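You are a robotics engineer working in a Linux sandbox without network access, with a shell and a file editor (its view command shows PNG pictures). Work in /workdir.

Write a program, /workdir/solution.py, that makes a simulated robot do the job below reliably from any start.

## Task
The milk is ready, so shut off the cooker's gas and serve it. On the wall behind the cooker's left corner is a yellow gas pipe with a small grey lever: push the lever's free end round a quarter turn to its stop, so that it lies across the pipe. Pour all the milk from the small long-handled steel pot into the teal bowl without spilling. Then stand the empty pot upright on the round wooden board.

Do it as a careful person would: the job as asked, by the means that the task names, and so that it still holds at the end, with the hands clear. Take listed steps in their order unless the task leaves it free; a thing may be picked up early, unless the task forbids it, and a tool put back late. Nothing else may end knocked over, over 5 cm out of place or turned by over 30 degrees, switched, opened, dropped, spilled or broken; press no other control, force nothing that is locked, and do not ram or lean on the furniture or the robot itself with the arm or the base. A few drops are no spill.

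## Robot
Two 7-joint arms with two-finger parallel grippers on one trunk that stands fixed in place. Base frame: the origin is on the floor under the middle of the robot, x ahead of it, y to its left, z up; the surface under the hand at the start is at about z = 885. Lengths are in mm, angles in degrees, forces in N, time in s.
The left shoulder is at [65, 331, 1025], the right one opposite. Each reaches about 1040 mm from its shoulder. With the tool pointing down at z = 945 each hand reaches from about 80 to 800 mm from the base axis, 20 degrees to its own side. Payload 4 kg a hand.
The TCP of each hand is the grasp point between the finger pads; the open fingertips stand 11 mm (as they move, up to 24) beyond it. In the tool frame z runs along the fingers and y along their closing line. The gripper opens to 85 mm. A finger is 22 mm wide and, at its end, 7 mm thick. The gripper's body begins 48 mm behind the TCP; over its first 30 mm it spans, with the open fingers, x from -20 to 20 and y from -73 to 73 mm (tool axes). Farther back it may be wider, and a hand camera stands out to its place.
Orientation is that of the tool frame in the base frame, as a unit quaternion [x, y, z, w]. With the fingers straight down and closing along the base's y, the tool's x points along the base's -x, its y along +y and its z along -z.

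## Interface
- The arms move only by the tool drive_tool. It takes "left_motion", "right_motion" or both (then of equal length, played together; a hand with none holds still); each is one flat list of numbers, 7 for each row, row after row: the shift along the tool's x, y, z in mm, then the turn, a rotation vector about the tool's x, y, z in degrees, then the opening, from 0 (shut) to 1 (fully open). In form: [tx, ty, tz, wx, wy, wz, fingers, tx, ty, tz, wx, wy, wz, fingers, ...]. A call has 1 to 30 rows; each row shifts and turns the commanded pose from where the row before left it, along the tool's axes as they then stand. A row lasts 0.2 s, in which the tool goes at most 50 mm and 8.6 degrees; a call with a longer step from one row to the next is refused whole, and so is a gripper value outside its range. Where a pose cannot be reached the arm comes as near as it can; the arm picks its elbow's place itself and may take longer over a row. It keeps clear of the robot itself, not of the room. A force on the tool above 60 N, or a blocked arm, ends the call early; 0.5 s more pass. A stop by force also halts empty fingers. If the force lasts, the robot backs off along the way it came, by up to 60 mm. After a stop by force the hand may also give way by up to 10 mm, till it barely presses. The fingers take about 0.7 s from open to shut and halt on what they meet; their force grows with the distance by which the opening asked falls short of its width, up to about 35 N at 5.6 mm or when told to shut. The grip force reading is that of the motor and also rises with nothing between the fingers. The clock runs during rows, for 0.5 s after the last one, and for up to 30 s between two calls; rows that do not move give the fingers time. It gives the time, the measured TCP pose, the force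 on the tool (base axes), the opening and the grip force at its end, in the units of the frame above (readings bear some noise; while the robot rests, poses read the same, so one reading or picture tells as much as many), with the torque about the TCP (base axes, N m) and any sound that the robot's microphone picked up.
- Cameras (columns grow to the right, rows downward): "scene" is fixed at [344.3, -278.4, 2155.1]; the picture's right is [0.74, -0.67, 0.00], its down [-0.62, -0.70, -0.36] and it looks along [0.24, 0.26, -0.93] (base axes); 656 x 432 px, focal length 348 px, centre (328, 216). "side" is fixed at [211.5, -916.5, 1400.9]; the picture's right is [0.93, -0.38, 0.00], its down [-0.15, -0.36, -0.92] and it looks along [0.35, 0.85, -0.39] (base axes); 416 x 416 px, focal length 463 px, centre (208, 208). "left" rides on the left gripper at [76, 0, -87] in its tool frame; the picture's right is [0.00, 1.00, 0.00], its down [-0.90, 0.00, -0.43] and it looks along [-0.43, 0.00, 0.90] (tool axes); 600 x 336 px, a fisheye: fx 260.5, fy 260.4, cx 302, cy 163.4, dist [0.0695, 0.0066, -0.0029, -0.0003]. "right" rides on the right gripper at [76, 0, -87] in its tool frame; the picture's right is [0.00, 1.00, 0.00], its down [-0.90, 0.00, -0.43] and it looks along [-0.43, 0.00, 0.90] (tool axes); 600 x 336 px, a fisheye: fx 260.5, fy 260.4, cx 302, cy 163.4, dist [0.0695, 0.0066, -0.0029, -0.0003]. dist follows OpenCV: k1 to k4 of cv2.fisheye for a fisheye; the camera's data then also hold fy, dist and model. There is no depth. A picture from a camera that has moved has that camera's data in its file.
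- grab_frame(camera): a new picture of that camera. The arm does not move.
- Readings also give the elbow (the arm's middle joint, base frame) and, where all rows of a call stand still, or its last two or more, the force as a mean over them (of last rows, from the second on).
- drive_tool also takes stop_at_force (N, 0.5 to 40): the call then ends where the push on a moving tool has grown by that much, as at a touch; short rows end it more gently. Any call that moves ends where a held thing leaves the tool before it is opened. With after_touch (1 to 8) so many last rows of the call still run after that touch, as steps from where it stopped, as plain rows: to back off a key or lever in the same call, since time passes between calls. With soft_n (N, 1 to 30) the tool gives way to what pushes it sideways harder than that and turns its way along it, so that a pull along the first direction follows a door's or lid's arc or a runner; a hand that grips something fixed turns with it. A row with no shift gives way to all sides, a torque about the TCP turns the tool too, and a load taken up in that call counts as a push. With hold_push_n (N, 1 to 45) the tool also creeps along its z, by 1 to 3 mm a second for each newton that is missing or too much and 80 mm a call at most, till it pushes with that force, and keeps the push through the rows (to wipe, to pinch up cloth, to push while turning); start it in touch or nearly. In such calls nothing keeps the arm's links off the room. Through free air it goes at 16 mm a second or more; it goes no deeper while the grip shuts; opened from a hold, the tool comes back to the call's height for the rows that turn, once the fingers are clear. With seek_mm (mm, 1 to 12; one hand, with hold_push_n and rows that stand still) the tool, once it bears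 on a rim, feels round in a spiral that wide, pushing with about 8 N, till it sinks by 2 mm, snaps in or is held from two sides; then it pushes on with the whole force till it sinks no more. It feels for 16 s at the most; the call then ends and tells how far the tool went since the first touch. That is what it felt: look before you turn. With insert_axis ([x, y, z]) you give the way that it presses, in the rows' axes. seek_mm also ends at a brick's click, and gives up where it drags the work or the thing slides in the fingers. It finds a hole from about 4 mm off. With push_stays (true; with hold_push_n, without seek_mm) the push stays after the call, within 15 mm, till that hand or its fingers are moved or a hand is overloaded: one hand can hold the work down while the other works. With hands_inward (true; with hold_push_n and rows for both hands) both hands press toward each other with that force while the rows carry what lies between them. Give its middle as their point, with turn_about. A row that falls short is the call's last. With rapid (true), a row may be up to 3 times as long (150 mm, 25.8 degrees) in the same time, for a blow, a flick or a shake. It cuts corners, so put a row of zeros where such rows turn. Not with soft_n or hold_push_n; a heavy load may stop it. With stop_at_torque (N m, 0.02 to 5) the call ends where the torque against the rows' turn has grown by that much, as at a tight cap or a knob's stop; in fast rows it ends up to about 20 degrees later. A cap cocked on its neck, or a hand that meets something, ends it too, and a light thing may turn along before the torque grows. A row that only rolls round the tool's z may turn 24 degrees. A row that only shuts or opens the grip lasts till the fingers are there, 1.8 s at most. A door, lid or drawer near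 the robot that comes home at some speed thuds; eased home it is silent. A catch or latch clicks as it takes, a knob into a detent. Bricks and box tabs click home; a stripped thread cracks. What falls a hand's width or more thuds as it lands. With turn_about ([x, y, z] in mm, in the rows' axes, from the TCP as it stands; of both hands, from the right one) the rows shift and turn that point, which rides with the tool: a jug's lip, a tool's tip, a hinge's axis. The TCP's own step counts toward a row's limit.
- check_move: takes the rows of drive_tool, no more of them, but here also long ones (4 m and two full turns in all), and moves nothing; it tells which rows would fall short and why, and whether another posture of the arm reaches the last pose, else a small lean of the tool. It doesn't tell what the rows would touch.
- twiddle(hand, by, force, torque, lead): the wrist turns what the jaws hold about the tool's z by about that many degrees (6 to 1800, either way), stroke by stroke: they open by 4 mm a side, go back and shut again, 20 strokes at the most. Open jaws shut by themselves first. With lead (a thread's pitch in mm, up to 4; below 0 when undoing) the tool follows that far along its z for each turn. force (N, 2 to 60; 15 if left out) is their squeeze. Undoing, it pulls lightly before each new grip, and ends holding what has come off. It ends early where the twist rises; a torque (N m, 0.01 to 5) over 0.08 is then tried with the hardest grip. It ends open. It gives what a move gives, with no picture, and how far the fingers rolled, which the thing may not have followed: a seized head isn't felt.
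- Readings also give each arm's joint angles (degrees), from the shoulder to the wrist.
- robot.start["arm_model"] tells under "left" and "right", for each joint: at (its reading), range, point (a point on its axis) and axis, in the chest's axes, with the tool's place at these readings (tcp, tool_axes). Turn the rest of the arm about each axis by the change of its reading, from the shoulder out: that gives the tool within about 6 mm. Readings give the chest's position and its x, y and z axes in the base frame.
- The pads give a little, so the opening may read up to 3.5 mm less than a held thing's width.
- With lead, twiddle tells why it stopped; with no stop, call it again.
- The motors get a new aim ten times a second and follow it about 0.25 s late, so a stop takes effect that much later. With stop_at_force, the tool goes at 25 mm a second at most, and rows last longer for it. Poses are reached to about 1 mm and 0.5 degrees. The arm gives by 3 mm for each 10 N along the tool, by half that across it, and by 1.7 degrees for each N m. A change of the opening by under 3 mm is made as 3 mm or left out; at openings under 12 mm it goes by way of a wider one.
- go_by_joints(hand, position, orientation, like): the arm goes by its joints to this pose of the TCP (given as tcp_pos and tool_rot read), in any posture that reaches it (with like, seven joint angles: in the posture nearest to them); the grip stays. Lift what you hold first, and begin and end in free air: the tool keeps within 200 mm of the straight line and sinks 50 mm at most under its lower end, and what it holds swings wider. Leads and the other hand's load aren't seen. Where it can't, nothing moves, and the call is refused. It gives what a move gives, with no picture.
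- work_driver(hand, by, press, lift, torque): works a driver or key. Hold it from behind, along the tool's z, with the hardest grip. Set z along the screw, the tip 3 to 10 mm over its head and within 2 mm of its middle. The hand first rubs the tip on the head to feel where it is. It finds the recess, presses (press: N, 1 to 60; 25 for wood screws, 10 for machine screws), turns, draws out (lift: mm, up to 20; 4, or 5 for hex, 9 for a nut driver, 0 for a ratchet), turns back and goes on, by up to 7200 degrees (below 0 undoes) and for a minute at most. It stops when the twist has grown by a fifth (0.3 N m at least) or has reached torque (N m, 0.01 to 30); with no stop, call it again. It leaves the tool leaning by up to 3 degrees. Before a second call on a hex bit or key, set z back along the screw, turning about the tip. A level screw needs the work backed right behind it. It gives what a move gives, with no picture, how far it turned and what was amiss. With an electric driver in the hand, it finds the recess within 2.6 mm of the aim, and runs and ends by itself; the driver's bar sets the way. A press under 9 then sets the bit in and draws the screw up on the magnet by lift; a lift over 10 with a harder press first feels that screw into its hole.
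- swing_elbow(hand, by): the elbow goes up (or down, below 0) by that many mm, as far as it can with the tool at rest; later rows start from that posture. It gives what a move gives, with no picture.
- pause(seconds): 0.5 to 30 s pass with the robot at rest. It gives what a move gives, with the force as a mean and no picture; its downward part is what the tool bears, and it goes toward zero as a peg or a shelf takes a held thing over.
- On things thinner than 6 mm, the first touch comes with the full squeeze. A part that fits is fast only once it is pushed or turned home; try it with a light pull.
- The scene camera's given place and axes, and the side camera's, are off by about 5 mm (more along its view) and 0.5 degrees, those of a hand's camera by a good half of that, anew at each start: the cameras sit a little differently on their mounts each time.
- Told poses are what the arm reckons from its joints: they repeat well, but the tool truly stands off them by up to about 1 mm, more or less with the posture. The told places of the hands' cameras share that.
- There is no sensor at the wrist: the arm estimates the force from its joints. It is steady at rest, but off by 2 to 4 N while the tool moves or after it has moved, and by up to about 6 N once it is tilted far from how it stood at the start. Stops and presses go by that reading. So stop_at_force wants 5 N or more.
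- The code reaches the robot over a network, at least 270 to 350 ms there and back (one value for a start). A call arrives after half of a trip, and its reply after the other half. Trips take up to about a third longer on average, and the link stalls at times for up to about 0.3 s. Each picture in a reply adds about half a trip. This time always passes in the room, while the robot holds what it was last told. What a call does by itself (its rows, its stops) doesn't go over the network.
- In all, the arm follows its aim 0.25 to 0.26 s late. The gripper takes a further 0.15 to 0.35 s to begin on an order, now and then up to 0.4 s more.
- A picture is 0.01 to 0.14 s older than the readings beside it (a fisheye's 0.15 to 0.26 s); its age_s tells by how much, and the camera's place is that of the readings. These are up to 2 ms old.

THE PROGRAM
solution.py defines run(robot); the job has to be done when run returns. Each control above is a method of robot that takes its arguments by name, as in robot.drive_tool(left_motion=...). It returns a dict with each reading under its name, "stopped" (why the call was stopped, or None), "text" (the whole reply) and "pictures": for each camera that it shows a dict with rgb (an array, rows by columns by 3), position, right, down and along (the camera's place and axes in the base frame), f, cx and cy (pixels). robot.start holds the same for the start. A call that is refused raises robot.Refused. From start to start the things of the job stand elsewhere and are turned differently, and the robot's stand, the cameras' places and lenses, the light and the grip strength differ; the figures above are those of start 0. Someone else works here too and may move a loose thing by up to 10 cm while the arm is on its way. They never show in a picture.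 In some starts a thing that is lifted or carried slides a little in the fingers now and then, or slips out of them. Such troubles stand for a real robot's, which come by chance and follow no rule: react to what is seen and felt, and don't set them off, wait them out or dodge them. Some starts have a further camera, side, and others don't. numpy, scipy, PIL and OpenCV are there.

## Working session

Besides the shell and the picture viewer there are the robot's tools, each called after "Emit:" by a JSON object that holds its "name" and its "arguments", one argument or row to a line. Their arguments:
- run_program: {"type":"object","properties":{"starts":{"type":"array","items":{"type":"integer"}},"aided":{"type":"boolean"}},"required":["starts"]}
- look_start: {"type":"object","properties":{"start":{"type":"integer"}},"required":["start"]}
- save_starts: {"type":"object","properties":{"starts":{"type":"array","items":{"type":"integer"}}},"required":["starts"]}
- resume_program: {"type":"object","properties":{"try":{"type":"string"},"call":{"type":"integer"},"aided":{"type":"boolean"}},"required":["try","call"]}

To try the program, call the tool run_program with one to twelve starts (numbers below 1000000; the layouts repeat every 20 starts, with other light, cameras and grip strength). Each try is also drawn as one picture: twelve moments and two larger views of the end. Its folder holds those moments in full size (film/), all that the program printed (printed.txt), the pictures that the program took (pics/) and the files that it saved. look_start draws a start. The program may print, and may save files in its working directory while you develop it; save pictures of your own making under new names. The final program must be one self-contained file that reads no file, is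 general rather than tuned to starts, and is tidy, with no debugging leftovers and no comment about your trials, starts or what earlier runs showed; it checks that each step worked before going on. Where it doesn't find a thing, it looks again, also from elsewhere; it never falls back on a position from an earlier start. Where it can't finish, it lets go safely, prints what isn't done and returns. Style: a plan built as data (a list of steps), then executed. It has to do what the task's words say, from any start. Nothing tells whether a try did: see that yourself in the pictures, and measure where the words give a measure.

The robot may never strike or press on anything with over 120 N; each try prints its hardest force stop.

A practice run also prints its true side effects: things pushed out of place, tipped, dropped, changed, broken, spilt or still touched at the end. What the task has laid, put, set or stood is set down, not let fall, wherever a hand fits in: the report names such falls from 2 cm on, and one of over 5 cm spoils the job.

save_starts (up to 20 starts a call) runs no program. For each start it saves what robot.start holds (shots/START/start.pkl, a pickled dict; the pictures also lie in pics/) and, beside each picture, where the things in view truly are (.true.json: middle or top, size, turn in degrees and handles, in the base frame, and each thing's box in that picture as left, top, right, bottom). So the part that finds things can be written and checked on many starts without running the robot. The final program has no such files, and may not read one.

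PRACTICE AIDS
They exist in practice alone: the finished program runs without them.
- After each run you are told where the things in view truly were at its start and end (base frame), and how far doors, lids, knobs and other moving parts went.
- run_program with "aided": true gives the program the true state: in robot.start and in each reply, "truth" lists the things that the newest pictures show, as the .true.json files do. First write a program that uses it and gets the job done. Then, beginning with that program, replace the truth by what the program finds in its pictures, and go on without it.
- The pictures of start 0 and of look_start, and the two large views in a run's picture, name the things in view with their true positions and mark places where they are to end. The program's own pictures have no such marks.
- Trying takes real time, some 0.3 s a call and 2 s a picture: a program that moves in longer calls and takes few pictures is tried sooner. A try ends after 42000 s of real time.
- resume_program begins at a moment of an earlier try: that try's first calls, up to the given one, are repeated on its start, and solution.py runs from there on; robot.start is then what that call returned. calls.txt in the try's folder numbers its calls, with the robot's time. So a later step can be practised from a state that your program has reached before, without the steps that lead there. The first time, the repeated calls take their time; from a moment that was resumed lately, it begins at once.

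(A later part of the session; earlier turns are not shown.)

```bash
cd /workdir; ls; ls dev runs 2>/dev/null; cat dev/p1_geometry.py
```

```text
dev
out
pics
runs
shots
solution.py
start0
dev:
common.py
devlog.py
dv.py
e1.py
e2.py
e3.py
e4.py
e5.py
e6.py
kin.py
p1_geometry.py
p2_arms.py
p3_vision.py
p4_body.py
room_probe.py
t_23.py
t_dbg.py
t_e4.py
t_ik.py
t_ov.py
t_plan.py
t_pour.py
t_valveplan.py
v_diff.py
v_pour.py

runs:
002_start0
003_start7
004_start0
005_start0
006_start2
007_start4
008_start0
008_start13
008_start16
009_start13
009_start21
009_start22
009_start23
009_start24
009_start25
009_start26
009_start27
011_start23
012_start21
013_start21
014_start21
015_start21
016_start21
017_start21
"""Shut the cooker's gas valve, pour the milk into the teal bowl and stand the pot on the board.

The left hand pushes the lever; the right hand carries the pot by a handle. Lengths are in mm, angles in
degrees, and poses are 4 x 4 matrices in the robot's base frame unless a name says otherwise.
"""
from collections import namedtuple

import cv2
import numpy as np
from scipy import ndimage
from scipy.optimize import least_squares, minimize
from scipy.spatial.transform import Rotation

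X, Y, Z = np.eye(3)


class Trouble(Exception):
    """A step did not work."""


# ---------------------------------------------------------------- geometry

def shift(x=0.0, y=0.0, z=0.0):
    pose = np.eye(4)
    pose[:3, 3] = x, y, z
    return pose


def turn(axis, degrees):
    pose = np.eye(4)
    pose[:3, :3] = Rotation.from_rotvec(np.multiply(axis, degrees), degrees=True).as_matrix()
    return pose


def place(pose, points):
    return np.asarray(points, float) @ np.swapaxes(pose[..., :3, :3], -1, -2) + (
        pose[..., None, :3, 3] if np.ndim(points) > 1 else pose[..., :3, 3])


def heading_of(pose):
    return np.degrees(np.arctan2(pose[1, 0], pose[0, 0]))


def pointing(heading, dip):
    """Tool whose fingers point along a heading and dip below level, with the camera on top."""
    return turn(Z, heading) @ turn(Y, dip + 90) @ turn(Z, 180)


def twist_between(a, b):
    return Rotation.from_matrix(np.swapaxes(a[..., :3, :3], -1, -2) @ b[..., :3, :3]).as_rotvec(degrees=True)


def blend(a, b, share):
    """The pose a share of the way from a to b; either may be a stack of poses."""
    pose = a + (b - a) * share
    pose[..., :3, :3] = a[..., :3, :3] @ Rotation.from_rotvec(twist_between(a, b) * share, degrees=True).as_matrix()
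    return pose


def steps_between(a, b, step, swing):
    length = np.linalg.norm(b[..., :3, 3] - a[..., :3, 3], axis=-1).max()
    angle = np.linalg.norm(twist_between(a, b), axis=-1).max()
    return max(1, int(np.ceil(max(length / step, angle / swing))))


def ring(radius, z, count):
    angles = np.linspace(0, 2 * np.pi, count, endpoint=False)
    return np.column_stack([radius * np.cos(angles), radius * np.sin(angles), np.full(count, z)])


def distances(a, b):
    square = (a * a).sum(-1)[..., None] + (b * b).sum(-1)[..., None, :] - 2 * a @ np.swapaxes(b, -1, -2)
    return np.sqrt(np.maximum(square, 0))


class Box:
    def __init__(self, low, high, frame=np.eye(4)):
        self.half = np.subtract(high, low) / 2
        self.inverse = np.linalg.inv(frame @ shift(*(low + self.half)))

    def distance(self, points):
        excess = np.abs(place(self.inverse, points)) - self.half
        return np.linalg.norm(np.maximum(excess, 0), axis=-1) + np.minimum(excess.max(-1), 0)


class Post:
    """An upright cylinder that reaches from below up to its top."""

    def __init__(self, centre, radius, top):
        self.centre, self.radius, self.top = np.array(centre[:2]), radius, top

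    def distance(self, points):
        out = np.linalg.norm(points[..., :2] - self.centre, axis=-1) - self.radius
        over = points[..., 2] - self.top
        return np.hypot(np.maximum(out, 0), np.maximum(over, 0)) + np.minimum(np.maximum(out, over), 0)


# ---------------------------------------------------------------- shapes of the things

COUNTER_Z, HOB_Z, GRATE_Z = 890.0, 900.0, 915.0
BOWL_RADIUS, BOWL_TOP = 72.5, COUNTER_Z + 63
BOARD_RADIUS, BOARD_TOP = 80.0, COUNTER_Z + 16

# The pot's frame lies in the middle of its foot, with x along the handles.
POT_RADIUS, POT_HEIGHT = 52.0, 65.0
HANDLE_Z, HANDLE_WIDTH, HANDLE_END = 54.0, 55.0, 86.0
POT_HULL = np.vstack([ring(POT_RADIUS, 0, 12), ring(POT_RADIUS, POT_HEIGHT, 12),
                      [[x * HANDLE_END, y * HANDLE_WIDTH / 2, HANDLE_Z] for x in (-1, 1) for y in (-1, 1)]])

# The valve's frame lies on its pivot, with x into the wall; the lever shuts from up (0) toward -y (90).
LEVER_X, LEVER_WIDTH, LEVER_LENGTH = -24.0, 14.0, 65.0

# The kitchen's frame lies on the floor under the middle of the cooker's grates, with x toward the wall.
VALVE_IN_KITCHEN = shift(279, 408, 1020)
DOOR_IN_KITCHEN = shift(271, 539, 0) @ turn(Z, 6)


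def furniture(kitchen):
    fixed = [((293, -1600, 0), (700, 520, 2600)),        # wall
             ((-292, -1600, 0), (293, 400, COUNTER_Z)),  # counter
             ((-345, -282, 0), (293, 278, GRATE_Z)),     # cooker with its knobs and rail
             ((243, -282, 0), (293, 278, 945)),          # its back ledge
             ((-135, 30, 900), (-85, 210, 1093)),        # kettle's spout and handle
             ((-140, -1300, 1000), (293, -760, 2600)),   # boiler
             ((-2000, 1100, 0), (700, 2000, 2600)),      # chairs and the other door leaf
             ((-2000, -2000, 2250), (700, 2000, 2600))]  # ceiling
    door = [((-697, -22, 0), (0, 22, 2100)), ((-680, -85, 900), (-505, 85, 960)), ((-665, -70, 960), (-635, 70, 1110))]
    kettle = Post(place(kitchen, np.array([-110, 141, 0])), 82, 1025)
    return [Box(*box, kitchen) for box in fixed] + [Box(*box, kitchen @ DOOR_IN_KITCHEN) for box in door] + [kettle]
```

```bash
cd /workdir/dev; cat p2_arms.py p3_vision.py
```

```text
# ---------------------------------------------------------------- arm model and path planning

TRUNK = [Box((-95, -470, 600), (160, 470, 742)), Box((-100, -42, 740), (-15, 42, 1500)),
         Box((-95, -125, 1400), (105, 125, 1620))]
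SHOULDERS = [Post((60, 330), 55, 1075), Post((60, -330), 55, 1075)]

# Balls that cover the arm: (share of the link, radius), and for the hand (x, y, z, radius) in the tool's frame.
UPPER_ARM = np.array([[0.3, 55], [0.45, 52], [0.6, 52], [0.73, 55], [0.86, 62], [1.0, 72]])
FOREARM = np.array([[0.2, 60], [0.4, 50], [0.6, 48], [0.8, 54], [1.0, 60]])
HAND = np.array([[0, 0, -250, 50], [0, 0, -200, 48], [0, 0, -155, 48], [0, 0, -110, 46], [58, -25, -165, 28],
                 [58, 25, -165, 28], [76, 0, -92, 30], [-50, 0, -105, 28], [0, -45, -68, 30], [0, 45, -68, 30],
                 [0, -40, -30, 20], [0, 40, -30, 20], [0, 0, -5, 14]], float)
JOINT_WEIGHT = np.array([1, 1.3, 0.9, 1, 0.6, 0.6, 0.35])
JOINT_SPARE = np.array([42, 35, 42, 20, 42, 25, 42])


class Arm:
    """Kinematics of one arm, for stacks of postures."""

    def __init__(self, start, side):
        model = start["arm_model"][side]
        chest, chest_axes = np.array(start["chest position"]), np.array(start["chest axes"])
        self.rest = np.array(model["at"])
        self.low, self.high = np.array(model["range"]).T
        self.points = chest + np.array(model["point"]) @ chest_axes
        self.axes = np.array(model["axis"]) @ chest_axes
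        self.axes /= np.linalg.norm(self.axes, axis=1, keepdims=True)
        self.tool = shift(*(chest + np.array(model["tcp"]) @ chest_axes))
        self.tool[:3, :3] = Rotation.from_matrix((np.array(model["tool_axes"]) @ chest_axes).T).as_matrix()

    def chain(self, q):
        """Points and axes of the joints, and the tool's pose."""
        q = np.atleast_2d(q)
        moved, points, axes = np.tile(np.eye(4), (len(q), 1, 1)), [], []
        for angle, point, axis in zip(np.radians(q - self.rest).T[..., None, None], self.points, self.axes):
            points.append(place(moved, point))
            axes.append(moved[:, :3, :3] @ axis)
            cross = np.cross(np.eye(3), axis)
            moved[:, :3, :3] = moved[:, :3, :3] @ (np.eye(3) + np.sin(angle) * cross + (1 - np.cos(angle)) * (cross @ cross))
            moved[:, :3, 3] = points[-1] - moved[:, :3, :3] @ point
        return np.stack(points, 1), np.stack(axes, 1), moved @ self.tool

    def solve(self, pose, q, rounds):
        """Least-motion inverse kinematics from the postures q, and which of them arrived."""
        for _ in range(rounds):
            points, axes, tool = self.chain(q)
            spin = Rotation.from_matrix(pose[..., :3, :3] @ tool[:, :3, :3].transpose(0, 2, 1)).as_rotvec()
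            miss = np.hstack([pose[..., :3, 3] - tool[:, :3, 3], 200 * spin])
            jacobian = np.concatenate([np.cross(axes, tool[:, None, :3, 3] - points), 200 * axes], 2)
            step = (jacobian @ np.linalg.solve(jacobian.transpose(0, 2, 1) @ jacobian + 100 * np.eye(6), miss[..., None]))[..., 0]
            step *= np.minimum(1, 0.4 / (np.abs(step).max(1, keepdims=True) + 1e-9))
            q = np.clip(q + np.degrees(step), self.low + 4, self.high - 4)
        return q, np.linalg.norm(miss, axis=1) < 1.5

    def balls(self, q, hand=HAND):
        points, _, tool = self.chain(q)
        shoulder, elbow, wrist = points[:, 1:2], points[:, 3:4], points[:, 5:6]
        centres = [shoulder + (elbow - shoulder) * UPPER_ARM[:, :1], elbow + (wrist - elbow) * FOREARM[:, :1],
                   place(tool, hand[:, :3])]
        return np.concatenate(centres, 1), np.r_[UPPER_ARM[:, 1], FOREARM[:, 1], hand[:, 3]]


def joint_line(a, b, step=2.0):
    return np.linspace(a, b, int(np.abs(b - a).max() / step) + 2)


class Planner:
    """Keeps one arm, and what it carries, clear of the room and of the rest of the robot."""

    def __init__(self, arm, obstacles, other_arm, load=()):
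        self.arm, self.obstacles, self.other_arm = arm, obstacles + TRUNK, other_arm
        self.hand = np.vstack([HAND] + [[*point, 0] for point in load])
        self.random = np.random.default_rng(0)

    def gaps(self, q):
        """Free room round each ball of each posture."""
        centres, radii = self.arm.balls(q, self.hand)
        upper, hand = len(UPPER_ARM) - 1, len(UPPER_ARM) + len(FOREARM) + 1
        gap = np.min([thing.distance(centres) for thing in self.obstacles], 0)
        gap = np.minimum(gap, (distances(centres, self.other_arm[0]) - self.other_arm[1]).min(-1))
        for shoulder in SHOULDERS:
            gap[:, upper:] = np.minimum(gap[:, upper:], shoulder.distance(centres[:, upper:]))
        gap[:, hand:] = np.minimum(gap[:, hand:], (distances(centres[:, hand:], centres[:, :upper]) - radii[:upper]).min(-1))
        return gap - radii

    def clearance(self, q):
        return self.gaps(q).min(1)

    def postures(self, pose, count=200):
        """Distinct postures that reach a pose."""
        q, arrived = self.arm.solve(pose, self.random.uniform(self.arm.low, self.arm.high, (count, 7)) * 0.8, 50)
        q = q[arrived & (self.clearance(q) > 0)]
        return q[np.unique(np.round(q[:, :3] / 12), axis=0, return_index=True)[1]]

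    def rehearse(self, q, ways):
        """Follow each way (a list of poses) from its posture as drive_tool would: its cost and last posture."""
        ways, last = np.asarray(ways), self.arm.chain(q)[2]
        arrived, tightest, spare, motion = True, np.inf, np.inf, 0
        for pose in np.swapaxes(ways, 0, 1):
            count = steps_between(last, pose, 30, 7)
            for k in range(1, count + 1):
                before = q
                q, there = self.arm.solve(blend(last, pose, k / count), q, 4)
                arrived = arrived & there
                tightest = np.minimum(tightest, self.gaps(q))
                spare = np.minimum(spare, np.minimum(q - self.arm.low, self.arm.high - q))
                motion = motion + np.abs(q - before).max(1)
            last = pose
        arm_and_hand = len(UPPER_ARM) + len(FOREARM) + len(HAND)
        comfort = np.where(np.arange(tightest.shape[1]) < arm_and_hand, 75, 30)
        cost = (np.maximum(comfort - tightest, 0) ** 2).sum(1) / 10 + (np.maximum(JOINT_SPARE - spare, 0) ** 2).sum(1) / 3
        safe = arrived & (tightest[:, :arm_and_hand].min(1) > 3) & (tightest.min(1) > -8)
        return np.where(safe, cost + motion, np.inf), q

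    def crowding(self, q, comfort):
        probes = np.atleast_2d(q)[:, None] + np.vstack([np.zeros(7), 0.2 * np.eye(7)])
        crowd = (np.maximum(comfort - self.gaps(probes.reshape(-1, 7)), 0) ** 3).sum(1).reshape(-1, 8) / 400
        return crowd[:, 0].sum(), (crowd[:, 1:] - crowd[:, :1]) / 0.2

    def escape(self, q, wanted=45.0):
        """A nearby posture that has backed straight away from whatever is close."""
        for _ in range(40):
            if self.clearance(q)[0] >= wanted:
                break
            slope = self.crowding(q, wanted + 10)[1][0] / JOINT_WEIGHT ** 2
            q = np.clip(q - 0.5 * slope / np.abs(slope).max(), self.arm.low + 1, self.arm.high - 1)
        return q

    def search(self, a, b, margin):
        """A free path of postures from a to b, by two random trees that grow toward each other."""
        def free_part(p, q):
            line = joint_line(p, q)
            return line[:np.argmin(np.r_[self.clearance(line) >= margin, False])]

        def grow(tree, goal, reach):
            branch = min(tree, key=lambda path: np.sum(((path[-1] - goal) * JOINT_WEIGHT) ** 2))
            part = free_part(branch[-1], branch[-1] + (goal - branch[-1]) * min(1, reach / (np.abs(goal - branch[-1]).max() + 1e-9)))
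            if len(part) > 1:
                tree.append(branch + [part[-1]])
            return tree[-1][-1]

        trees = [[a]], [[b]]
        for k in range(3000):
            new = grow(trees[k % 2], self.random.uniform(self.arm.low + 15, self.arm.high - 15), 40)
            if np.allclose(grow(trees[1 - k % 2], new, 400), new):
                break
        else:
            raise Trouble("there is no free way for the arm")
        path = trees[0][-1] + trees[1][-1][-2::-1]
        for _ in range(80):
            path = np.vstack([joint_line(p, q, 6)[:-1] for p, q in zip(path, path[1:])] + [b])
            i, j = np.sort(self.random.choice(len(path), 2, replace=False))
            part = free_part(path[i], path[j])
            if len(part) and np.allclose(part[-1], path[j]):
                path = np.vstack([path[:i + 1], path[j:]])
        return path

    def relax(self, path, count=36):
        """Pull a path taut while pushing it away from obstacles."""
        run = np.r_[0, np.cumsum(np.linalg.norm(np.diff(path, axis=0) * JOINT_WEIGHT, axis=1))]
        even = np.column_stack([np.interp(np.linspace(0, run[-1], count), run, joint) for joint in path.T])

        def cost(inner):
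            crowd, slope = self.crowding(inner.reshape(-1, 7), 75)
            step = np.diff(np.vstack([path[0], inner.reshape(-1, 7), path[-1]]), axis=0) * JOINT_WEIGHT
            return crowd + 2 * (step ** 2).sum(), (slope + 4 * (step[:-1] - step[1:]) * JOINT_WEIGHT).ravel()

        bounds = list(zip(self.arm.low + 4, self.arm.high - 4)) * (count - 2)
        inner = minimize(cost, even[1:-1].ravel(), jac=True, method="L-BFGS-B", bounds=bounds, options={"maxiter": 80}).x
        return np.vstack([path[0], inner.reshape(-1, 7), path[-1]])

    def corners(self, path):
        """The few postures of a path that keep its clearance and that go_by_joints can join."""
        gap, found, i = self.clearance(path), [], 0
        while i < len(path) - 1:
            for j in range(len(path) - 1, i, -1):
                line = joint_line(path[i], path[j])
                tcp = self.arm.chain(line)[2][:, :3, 3]
                bulge = np.linalg.norm(tcp - np.linspace(tcp[0], tcp[-1], len(tcp)), axis=1).max()
                sink = min(tcp[0, 2], tcp[-1, 2]) - tcp[:, 2].min()
                if bulge < 120 and sink < 30 and self.clearance(line).min() > min(gap[i:j + 1].min(), 55) - 5:
                    break
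            found.append(path[j])
            i = j
        return found

    def route(self, a, b):
        """Postures that lead from a to b."""
        def worst(path):
            return min(self.clearance(joint_line(p, q)).min() for p, q in zip(path, path[1:]))

        if worst([a, b]) >= min(50, self.clearance(np.array([a, b])).min() - 1):
            return self.corners(joint_line(a, b, 6))
        ends = np.array([self.escape(a), self.escape(b)])
        rough = self.search(*ends, min(28, self.clearance(ends).min() - 2))
        path = [a, ends[0], *self.corners(max(self.relax(rough), rough, key=worst)), b]
        return [q for p, q in zip(path, path[1:]) if np.abs(q - p).max() > 0.1]


# ---------------------------------------------------------------- seeing

class View:
    """A picture together with the camera that took it."""

    def __init__(self, picture, correction=np.zeros(3)):
        self.rgb = np.asarray(picture["rgb"], np.float32)
        self.position = picture["position"] + correction
        self.axes = np.array([picture["right"], picture["down"], picture["along"]])
        self.focus = np.array([picture["f"], picture.get("fy", picture["f"])])
        self.centre = np.array([picture["cx"], picture["cy"]])
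        self.bend = picture["dist"] if picture.get("model") == "fisheye" else None
        self.fields = {}

    def project(self, points):
        local = (points - self.position) @ self.axes.T
        if self.bend is None:
            return self.centre + self.focus * local[..., :2] / np.maximum(local[..., 2:], 1)
        aside = np.linalg.norm(local[..., :2], axis=-1, keepdims=True) + 1e-9
        angle = np.minimum(np.arctan2(aside, local[..., 2:]), 2)
        return self.centre + self.focus * local[..., :2] / aside * angle * np.polyval([*self.bend[::-1], 1], angle ** 2)

    def pixel_size(self, point):
        return np.linalg.norm(point - self.position) / self.focus[0]

    def sees(self, point):
        return np.all(np.abs(self.project(point) - self.centre) < self.centre)

    def line_field(self, blur):
        """How clearly, and along which doubled angle, a line or edge runs at each pixel."""
        if blur not in self.fields:
            shade = cv2.GaussianBlur(np.log(self.rgb + 25), (0, 0), 0.6)
            dx, dy = (cv2.Sobel(shade, -1, *order) / 8 for order in ((1, 0), (0, 1)))
            field = np.dstack([(dy * dy - dx * dx).mean(2), (-2 * dx * dy).mean(2)])
            field /= np.linalg.norm(field, axis=2, keepdims=True) + 0.04 ** 2
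            self.fields[blur] = cv2.GaussianBlur(field, (0, 0), blur)
        return self.fields[blur]

    def on_lines(self, poses, strokes, blur):
        """For each pose, how well the model's strokes lie on lines of the picture (0 to 1)."""
        first, second = (self.project(place(poses, strokes[:, end])) for end in (0, 1))
        along, found = second - first, sample(self.line_field(blur), (first + second) / 2)
        x, y = along[..., 0], along[..., 1]
        return ((found[..., 0] * (x * x - y * y) + found[..., 1] * 2 * x * y) / (x * x + y * y + 1e-9)).mean(-1)

    def in_colour(self, poses, hull, colour, reach):
        """For each pose, how well the model's outline bounds a patch of its colour (0 to 1)."""
        pixels, outward = self.project(place(poses, hull)), ring(1, 0, 36)[:, :2]
        outline = np.take_along_axis(pixels, (pixels @ outward.T).argmax(1)[..., None], 1)
        if (colour, reach) not in self.fields:
            self.fields[colour, reach] = cv2.GaussianBlur(colour(self.rgb), (0, 0), reach * 0.7)
        inside, outside = (sample(self.fields[colour, reach], outline + side * reach * outward) for side in (-1, 1))
        return np.maximum(inside - outside, 0).mean(-1)


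def sample(image, pixels):
    return cv2.remap(image, np.clip(pixels, -9, 9999).astype(np.float32), None, cv2.INTER_LINEAR)


def strokes(*paths, step=5.0):
    """Short pieces of the lines that join the points of each path."""
    pieces = []
    for path in paths:
        for a, b in zip(path, path[1:]):
            points = np.linspace(a, b, int(np.ceil(np.linalg.norm(np.subtract(b, a)) / step)) + 1)
            pieces += zip(points, points[1:])
    return np.array(pieces)


def circle(radius, z, count=60):
    points = ring(radius, z, count)
    return [*points, points[0]]


def nudges(amounts):
    """Poses from rows of three shifts and three turns."""
    poses = np.tile(np.eye(4), (len(amounts), 1, 1))
    poses[:, :3, 3], poses[:, :3, :3] = amounts[:, :3], Rotation.from_rotvec(amounts[:, 3:], degrees=True).as_matrix()
    return poses


def refine(score, guess, spread, count=300, rounds=10):
    """The pose near a guess that scores best, by sampling ever closer round the best samples."""
    random, amounts = np.random.default_rng(0), np.zeros((1, 6))
    fresh = random.normal(size=(3 * count, 6)) * spread
    for _ in range(rounds):
        amounts = np.vstack([amounts[:3], fresh])
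        scores = score(guess @ nudges(amounts))
        amounts = amounts[np.argsort(-scores)[:count // 10]]
        fresh = amounts[:8].mean(0) + random.normal(size=(count, len(amounts))) @ (amounts - amounts.mean(0)) * (1.5 / len(amounts)) ** 0.5
    return guess @ nudges(amounts[:1])[0], scores.max()
```

```bash
cd /workdir/dev; cat p4_body.py devlog.py e4.py e6.py
```

```text
# ---------------------------------------------------------------- the robot

class Body:
    """Moves the robot and keeps its latest readings."""

    def __init__(self, robot):
        self.robot, self.readings = robot, robot.start
        self.arms = {side: Arm(robot.start, side) for side in ("left", "right")}
        self.opening = {"left": 1.0, "right": 1.0}

    def read(self, side, name):
        return np.array(self.readings[f"{side}_{name}"])

    def joints(self, side):
        return self.read(side, "joint angles")

    def tool(self, side):
        pose = shift(*self.read(side, "tcp_pos"))
        pose[:3, :3] = Rotation.from_quat(self.read(side, "tool_rot")).as_matrix()
        return pose

    def planner(self, side, obstacles, load=()):
        other = "left" if side == "right" else "right"
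        centres, radii = self.arms[other].balls(self.joints(other))
        return Planner(self.arms[side], obstacles, (centres[0], radii), load)

    def travel(self, side, posture, obstacles):
        """Take the empty hand to a posture by a planned way through the joints."""
        for corner in self.planner(side, obstacles).route(self.joints(side), posture):
            pose = self.arms[side].chain(corner)[2][0]
            self.readings = self.robot.go_by_joints(
                hand=side, position=pose[:3, 3].tolist(), like=corner.tolist(),
                orientation=Rotation.from_matrix(pose[:3, :3]).as_quat().tolist())
            LOG(self, side, 'leg', corner)  #DEV
            if self.readings["stopped"]:
                raise Trouble(f"the {side} arm was stopped on its way")

    def drive(self, side, poses, **options):
        """Pass through the poses, one a row; tells why the call was stopped, if it was."""
        last, rows = self.tool(side), []
        for pose in poses:
            rows.append([*(np.linalg.inv(last) @ pose)[:3, 3], *twist_between(last, pose), self.opening[side]])
            last = pose
        for first in range(0, len(rows), 30):
            self.readings = self.robot.drive_tool(**{f"{side}_motion": np.ravel(rows[first:first + 30]).tolist()}, **options)
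            LOG(self, side, f'drive{len(rows)}', poses[min(first + 29, len(rows) - 1)])  #DEV
            if self.readings["stopped"]:
                break
        return self.readings["stopped"]

    def glide(self, side, goal, step=20.0, swing=4.0):
        """Go straight to a pose, starting and ending gently."""
        start = self.tool(side)
        count = steps_between(start, goal, step, swing) + 1
        calls = -(-count // 30)
        shares = (1 - np.cos(np.linspace(0, np.pi, -(-count // calls) + 1)[1:])) / 2
        for call in range(calls):
            if self.drive(side, [blend(start, goal, (call + share) / calls) for share in shares]):
                raise Trouble(f"the {side} arm was stopped: {self.readings['stopped']}")

    def feel(self, side, goal, force, step=2.0):
        """Creep toward a pose; true if a touch ended the move."""
        start = self.tool(side)
        count = steps_between(start, goal, step, 1.0)
        return bool(self.drive(side, [blend(start, goal, k / count) for k in range(1, count + 1)], stop_at_force=force))

    def grip(self, side, opening, rows=2):
        self.opening[side] = opening
        self.drive(side, [self.tool(side)] * rows)

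    def look(self, camera):
        return View(self.robot.grab_frame(camera=camera)["pictures"][camera])


def LOG(body, side, what, target=None):
    np.set_printoptions(suppress=True, linewidth=200, precision=1)
    r = body.readings
    extra = [l for l in r['text'].split('\n') if l and not l.startswith(('time_s', 'left_', 'right_', 'chest ')) and 'joints allow' not in l]
    d = ''
    if target is not None:
        d = f"dq{np.abs(body.joints(side) - target).max():.0f}" if target.ndim == 1 else f"dp{(body.tool(side) - target)[:3, 3].round(1)}"
    print(f"  {r['time_s']:.0f} {side[0]} {what} p{body.read(side,'tcp_pos').round()} q{body.joints(side).round().astype(int)} {d} F{body.read(side,'contact_force')} T{body.read(side,'torque').round(2).tolist()} w{r[side+'_grip_width']} g{r[side+'_grasp_force']}", *extra)


import pickle, sys, io
View = lambda p: p

def lever_tip(valve, angle, hand, radius=55.0, off=0.0):
    a = np.radians(angle)
    along, ahead = np.array([0, -np.sin(a), np.cos(a)]), np.array([0, -np.cos(a), -np.sin(a)])
    return valve @ shift(*(radius * along - (LEVER_WIDTH / 2 + off) * ahead)) @ shift(LEVER_X, 13, 13) @ hand @ shift(z=-10)

def rim_hold(side, dip):
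    return turn(Z, side * 20) @ shift(-6, -side * 50, 62) @ pointing(0, dip)

def pour_pose(bowl, toward, spout, tilt):
    pose = turn(Y, tilt) @ shift(-POT_RADIUS, 0, -POT_HEIGHT) @ turn(Z, -spout)
    low = place(pose, POT_HULL)[:, 2].min()
    return shift(bowl[0], bowl[1], BOWL_TOP + 14 - low) @ turn(Z, toward) @ shift(-20) @ pose

def plan_serve(body, room, pot, bowl, board):
    best = []
    for side in (1, -1):
        for dip in (40, 55):
            hold = rim_hold(side, dip)
            P = body.planner('right', room)
            first = pot @ hold @ shift(z=-110)
            q = P.postures(first)
            if not len(q): continue
            c0, q1 = P.rehearse(q, [[pot @ hold, shift(z=60) @ pot @ hold]])
            c0 = c0 + 0.3 * np.linalg.norm((q - body.joints('right')) * JOINT_WEIGHT, axis=1)
            k = np.argsort(c0)[:16]; k = k[np.isfinite(c0[k])]
            if not len(k): continue
            q, q1, c0 = q[k], q1[k], c0[k]
            P = body.planner('right', room, place(np.linalg.inv(hold), POT_HULL))
            opts = [side * 65 + a for a in range(-90, 76, 15)]
            ways = np.array([[pour_pose(bowl, h, side * 65, t) @ hold for t in (0, 30, 60, 90, 115, 60, 0)] for h in opts])
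            c1, q2 = P.rehearse(np.repeat(q1, len(opts), 0), np.tile(ways, (len(q1), 1, 1, 1)))
            c = c1 + np.repeat(c0, len(opts)); k = c.argmin()
            print(side, dip, c[k].round(), c0[k // len(opts)].round(), q[k // len(opts)].round(), opts[k % len(opts)], np.isfinite(c).sum())
            best.append((c[k], side, hold, q[k // len(opts)]))
    return min(best, key=lambda b: b[0])[1:]

def run(robot):
    T = {t['name']: t for t in robot.start['truth']}
    body = Body(robot); data = []; out = sys.stdout; sys.stdout = buf = io.StringIO()
    def look(tag, *cams):
        for cam in cams:
            r = robot.grab_frame(camera=cam); now = {t['name']: t for t in r['truth']}
            for n, t in now.items():
                if n in ('bowl', 'round serving board') and np.abs(np.subtract(t['centre'], T[n]['centre'])).max() > 1.5: print('MOVED', n, T[n]['centre'], t['centre'], t['yaw'] - T[n]['yaw'], 'at', tag)
            T.update(now)
            data.append(dict(tag=tag, cam=cam, pic=r['pictures'][cam], truth=dict(T), tool={s: body.tool(s) for s in body.arms}, width=body.read('right', 'grip_width'), q={s: body.joints(s) for s in body.arms}))
    def true_pot():
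        t = T['small pot']; return shift(*t['centre'][:2], t['foot_top_z'][0]) @ turn(Z, (t['yaw'] + 90) % 180 - 90)
    try:
        valve = shift(*T['cooker gas valve']['pivot']); kitchen = valve @ np.linalg.inv(VALVE_IN_KITCHEN)
        room = furniture(kitchen); pot = true_pot()
        P = body.planner('left', room + [Post(pot[:3, 3], 90, 985)])
        best = []
        for h, d in [(16, 22), (22, 28)]:
            hand = pointing(h, d)
            way = [valve @ shift(-110, -25, 35) @ hand, valve @ shift(-85, 5, 35) @ hand, lever_tip(valve, 0, hand, off=8) @ shift(z=-35), lever_tip(valve, 0, hand, off=8)]
            way += [lever_tip(valve, a, hand) for a in (30, 60, 90)] + [lever_tip(valve, 90, hand, off=15), valve @ shift(-110, -25, 35) @ hand]
            q = P.postures(way[0]); cost, _ = P.rehearse(q, [way])
            cost = cost + 0.5 * np.linalg.norm((q - body.joints('left')) * JOINT_WEIGHT, axis=1)
            best.append((cost.min(), q[cost.argmin()], hand, way))
        cost, q, hand, way = min(best, key=lambda b: b[0])
        body.travel('left', q, room); look('valve0', 'left')
        body.glide('left', way[1]); look('valve1', 'left')
        body.grip('left', 0)
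        body.glide('left', way[2]); body.feel('left', way[3], 8, 4)
        angles = np.arange(-10, 101.0); arc = np.array([lever_tip(valve, a, hand) for a in angles])
        def reached(): return angles[np.linalg.norm(arc[:, :3, 3] - body.tool('left')[:3, 3], axis=1).argmin()]
        for _ in range(20):
            a = reached()
            if a > 74: break
            body.drive('left', [blend(body.tool('left'), lever_tip(valve, a + 10, hand), s) for s in (0.33, 0.67, 1)])
        for f in (15, 30, 40):
            body.feel('left', lever_tip(valve, 90, hand, off=-25), f, 2)
            if reached() > 86: break
        look('valve2', 'left'); print('VALVE', reached(), T['cooker gas valve']['now'])
        body.glide('left', way[-2]); body.glide('left', way[-1]); body.grip('left', 1); look('valve3', 'left', 'scene', 'right')

        def things():
            bowl, board = T['bowl']['centre'], T['round serving board']['centre']
            return room + [Post(bowl, 75, BOWL_TOP), Post(board, 80, BOARD_TOP), Box((max(board[0] + 110 - kitchen[0, 3], 50), -700, 890), (293, -455, 1125), kitchen), Post(place(kitchen, np.array([70, -735, 0])), 110, 1010)]
        pot = true_pot()
        side, hold, q = plan_serve(body, things(), pot, T['bowl']['centre'], T['round serving board']['centre'])
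        body.travel('right', q, things() + [Post(pot[:3, 3], 60, 985)]); look('pot0', 'right', 'scene')
        body.opening['right'] = 0.45
        for back in (110, 50, 50):
            if np.abs(true_pot() - pot).max() > 1.5: print('MOVED pot', pot[:3, 3], T['small pot'])
            pot = true_pot()
            if back == 110 or np.linalg.norm((body.tool('right') - pot @ hold @ shift(z=-back))[:3, 3]) > 3:
                body.glide('right', pot @ hold @ shift(z=-back)); look(f'pot{back}', 'right')
        if body.feel('right', pot @ hold, 8, 4): print('TOUCH')
        body.grip('right', 0, 4)
        def tell(tag, *cams):
            look(tag, 'right', *cams); t = T['small pot']; e = body.tool('right') @ np.linalg.inv(hold)
            print('POT', tag, (np.array(t['centre']) - place(e, np.array([0, 0, 32.5]))).round(1), 'tilt', t['tilt'], np.degrees(np.arccos(min(1, e[2, 2]))).round(), 'w', body.read('right', 'grip_width'), 'F', body.read('right', 'contact_force'))
        tell('shut')
        body.glide('right', shift(z=60) @ pot @ hold, 10); tell('lift', 'scene')
        P = body.planner('right', things(), place(np.linalg.inv(hold), POT_HULL))
        bowl = T['bowl']['centre']; opts = [side * 65 + a for a in range(-90, 76, 15)]
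        c, _ = P.rehearse(np.tile(body.joints('right'), (len(opts), 1)), [[pour_pose(bowl, h, side * 65, t) @ hold for t in (0, 30, 60, 90, 115, 60, 0)] for h in opts])
        h = opts[c.argmin()]; print('pour', h, c.round())
        body.glide('right', pour_pose(bowl, h, side * 65, 0) @ hold, 15); tell('over', 'scene')
        if T['bowl']['centre'] != bowl:
            bowl = T['bowl']['centre']; body.glide('right', pour_pose(bowl, h, side * 65, 0) @ hold, 15); tell('over', 'scene')
        for a, b, n in [(0, 35, 14), (35, 60, 25), (60, 90, 22), (90, 115, 12)]:
            body.drive('right', [pour_pose(bowl, h, side * 65, t) @ hold for t in np.linspace(a, b, n + 1)[1:]]); tell(f'tilt{b}')
        body.readings = robot.pause(seconds=2); tell('held')
        body.drive('right', [pour_pose(bowl, h, side * 65, t) @ hold for t in np.linspace(115, 0, 30)[1:]]); tell('back', 'scene')
        P = body.planner('right', things(), place(np.linalg.inv(hold), POT_HULL))
        hs = np.arange(-120, 91, 15); board = T['round serving board']['centre']
        ways = np.array([[shift(*board[:2], z) @ turn(Z, a) @ hold for z in (970, BOARD_TOP)] for a in hs])
        c, _ = P.rehearse(np.tile(body.joints('right'), (len(hs), 1)), ways); print('place', hs[c.argmin()], c.round())
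        body.glide('right', ways[c.argmin()][0]); tell('board', 'scene')
        goal = shift(*T['round serving board']['centre'][:2], BOARD_TOP) @ turn(Z, hs[c.argmin()]) @ hold
        body.glide('right', shift(z=15) @ goal, 10); tell('low')
        body.feel('right', shift(z=-10) @ goal, 6, 1.5); tell('down')
        body.grip('right', 0.4, 4)
        body.glide('right', body.tool('right') @ shift(z=-110)); look('end', 'right', 'scene')
    finally:
        sys.stdout = out; open('log.txt', 'w').write(buf.getvalue())
        pickle.dump(data, open('data.pkl', 'wb'))
import pickle
View = lambda p: p
LOG = lambda *a: None
def rim_hold(side, dip):
    return turn(Z, side * 20) @ shift(-6, -side * 50, 62) @ pointing(0, dip)
POT_SHAPE = [Post((0, 0), POT_RADIUS, POT_HEIGHT), Box((-HANDLE_END - 3, -HANDLE_WIDTH / 2, HANDLE_Z - 3), (HANDLE_END + 3, HANDLE_WIDTH / 2, HANDLE_Z + 3))]
def pot_gap(pts):
    out = np.linalg.norm(pts[..., :2], axis=-1) - POT_RADIUS; over = np.abs(pts[..., 2] - POT_HEIGHT / 2) - POT_HEIGHT / 2
    return np.minimum(np.hypot(np.maximum(out, 0), np.maximum(over, 0)), POT_SHAPE[1].distance(pts))
def pour_pose(bowl, toward, spout, tilt, inset, gap):
    pose = shift(*bowl[:2], BOWL_TOP) @ turn(Z, toward) @ shift(inset - BOWL_RADIUS) @ turn(Y, tilt) @ shift(-POT_RADIUS, 0, -POT_HEIGHT) @ turn(Z, -spout)
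    rises = np.arange(90, 5, -0.5)
    rim = ring(BOWL_RADIUS, BOWL_TOP, 90) + (*bowl[:2], 0) - rises[:, None, None] * Z
    clear = pot_gap(place(np.linalg.inv(pose), rim)).min(1) > gap
    clear[-1] = False
    return shift(z=rises[clear.argmin()]) @ pose
INSET, GAP, H, STAGES = 70, 10, -95, [(0, 30, 10), (30, 110, 26)]
def run(robot):
    body = Body(robot); body.opening['right'] = 0; data = []; T = {}
    def look(tag, *cams):
        for cam in cams:
            r = robot.grab_frame(camera=cam); T.update({t['name']: t for t in r['truth']})
            data.append(dict(tag=tag, cam=cam, pic=r['pictures'][cam], truth=dict(T), tool={s: body.tool(s) for s in body.arms}, width=body.read('right', 'grip_width')))
    look('lift', 'scene', 'side'); home = body.tool('right'); bowl = T['bowl']['centre']; side = -1
    hold = shift(-2, -3, 1) @ rim_hold(side, 55)
    pp = lambda t: pour_pose(bowl, H, side * 65, t, INSET, GAP) @ hold
    body.glide('right', shift(z=12) @ pp(0), 15); pass
    for a, b, n in STAGES:
        print(body.drive('right', [pp(t) for t in np.linspace(a, b, n + 1)[1:]]), body.read('right', 'contact_force'), end=' '); look(f'tilt{b}', 'right', 'side')
    robot.pause(seconds=2)
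    body.drive('right', [pp(t) for t in np.linspace(STAGES[-1][1], 0, 30)[1:]]); body.glide('right', shift(z=12) @ pp(0)); pass
    body.glide('right', shift(0, 90, 60) @ pp(0)); look('away', 'right'); body.glide('right', home); look('home', 'scene', 'side')
    pickle.dump(data, open('data.pkl', 'wb'))
```

```bash
cd /workdir/dev; cat common.py dv.py
```

```text
import pickle, json, glob, numpy as np, cv2
def load(n):
    return pickle.load(open(f'/workdir/shots/{n}/start.pkl','rb'))
def truth(n):
    d={}
    for f in glob.glob(f'/workdir/shots/{n}/pics/*.true.json'):
        for t in json.load(open(f))['things']:
            d.setdefault(t['name'],t)
    return d
def save(name,rgb):
    cv2.imwrite('/workdir/out/'+name,cv2.cvtColor(np.ascontiguousarray(rgb),cv2.COLOR_RGB2BGR))
def grid(ims,cols):
    h=max(i.shape[0] for i in ims); w=max(i.shape[1] for i in ims)
    rows=(len(ims)+cols-1)//cols
    G=np.zeros((rows*h,cols*w,3),np.uint8)
    for k,i in enumerate(ims):
        G[k//cols*h:k//cols*h+i.shape[0],k%cols*w:k%cols*w+i.shape[1]]=i
    return G
def up(im,s): return cv2.resize(im,None,fx=s,fy=s,interpolation=cv2.INTER_CUBIC)
def label(im,t):
    im=np.ascontiguousarray(im).copy(); cv2.putText(im,str(t),(4,16),0,0.55,(255,255,0),2); return im
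def cam_axes(p): return np.array([p['right'],p['down'],p['along']],float)
def project(p,P):
    P=np.atleast_2d(np.asarray(P,float)); c=(P-np.asarray(p['position']))@cam_axes(p).T
    if p.get('model')=='fisheye':
        r=np.hypot(c[:,0],c[:,1]); th=np.arctan2(r,c[:,2]); k=p['dist']; t2=th*th
        d=th*(1+t2*(k[0]+t2*(k[1]+t2*(k[2]+t2*k[3])))); s=d/np.maximum(r,1e-9)
        uv=np.c_[p['cx']+p['f']*c[:,0]*s,p['cy']+p['fy']*c[:,1]*s]; uv[th>1.45]=np.nan; return uv
    z=np.where(c[:,2]>1,c[:,2],np.nan)
    return np.c_[p['cx']+p['f']*c[:,0]/z,p['cy']+p['f']*c[:,1]/z]
def rays(p,uv):
    uv=np.atleast_2d(np.asarray(uv,float)); x=(uv[:,0]-p['cx'])/p['f']; y=(uv[:,1]-p['cy'])/p.get('fy',p['f'])
    if p.get('model')=='fisheye':
        d=np.hypot(x,y); th=d.copy(); k=p['dist']
        for _ in range(12):
            t2=th*th; th=d/(1+t2*(k[0]+t2*(k[1]+t2*(k[2]+t2*k[3]))))
        s=np.sin(th)/np.maximum(d,1e-9); c=np.c_[x*s,y*s,np.cos(th)]
    else: c=np.c_[x,y,np.ones(len(x))]
    r=c@cam_axes(p); return r/np.linalg.norm(r,axis=1,keepdims=True)
def hit(p,uv,val,ax=2):
    r=rays(p,uv); o=np.asarray(p['position']); return o+r*((val-o[ax])/r[:,ax])[:,None]
def tri(obs):
    A=np.zeros((3,3));b=np.zeros(3)
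    for o,r in obs:
        M=np.eye(3)-np.outer(r,r);A+=M;b+=M@o
    X=np.linalg.solve(A,b)
    return X,[round(float(np.linalg.norm(np.cross(X-o,r))),1) for o,r in obs]
def offset(n): 
    return np.array(truth(n)['cooker gas valve']['pivot'])-np.array([846,510,1020.])
def ortho(p,x0,x1,y0,y1,z,res=1.0):
    xs=np.arange(x1,x0,-res); ys=np.arange(y1,y0,-res)
    X,Y=np.meshgrid(xs,ys,indexing='ij')
    uv=np.nan_to_num(project(p,np.c_[X.ravel(),Y.ravel(),np.full(X.size,z)]),nan=-9).reshape(*X.shape,2).astype(np.float32)
    return cv2.remap(p['rgb'],uv[...,0],uv[...,1],cv2.INTER_CUBIC)
def loadpic(path):
    p=json.load(open(path.replace('.png','.json'))); p={k:(np.array(v) if isinstance(v,list) else v) for k,v in p.items()}
    p['rgb']=cv2.cvtColor(cv2.imread(path),cv2.COLOR_BGR2RGB); return p
def data(run): return pickle.load(open(glob.glob(f'/workdir/runs/{run}*/data.pkl')[0],'rb'))
from common import *
import sys,time
for f in ('p1_geometry.py','p2_arms.py','p3_vision.py'): exec(open('/workdir/dev/'+f).read())
np.set_printoptions(precision=1,suppress=True,linewidth=190)
def overlay(v,items,s=3,box=None,pad=12):
    pts=[v.project(place(p,m.mean(1) if m.ndim==3 else m)) for p,m in items]; allp=np.vstack(pts)
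    if box is None: box=[*np.maximum(allp.min(0)-pad,0),*np.minimum(allp.max(0)+pad,v.rgb.shape[1::-1])]
    x0,y0,x1,y1=np.array(box).astype(int); im=up(v.rgb[y0:y1,x0:x1].astype(np.uint8),s).copy()
    for P,c in zip(pts,[(255,0,0),(0,255,0),(0,120,255),(255,0,255)]*3):
        for q in P: cv2.circle(im,tuple(((q-[x0,y0]+.5)*s).astype(int)),1,c,-1)
    return im
def tpot(T):
    t=T['small pot']; return shift(*t['centre'][:2],t['foot_top_z'][0])@turn(Z,(t['yaw']+90)%180-90)
RUNS=sorted(f.split('/')[-2] for f in glob.glob('/workdir/runs/*/data.pkl'))
def tool_of(s,side):
    p=shift(*s[side+'_tcp_pos']); p[:3,:3]=Rotation.from_quat(s[side+'_tool_rot']).as_matrix(); return p
```

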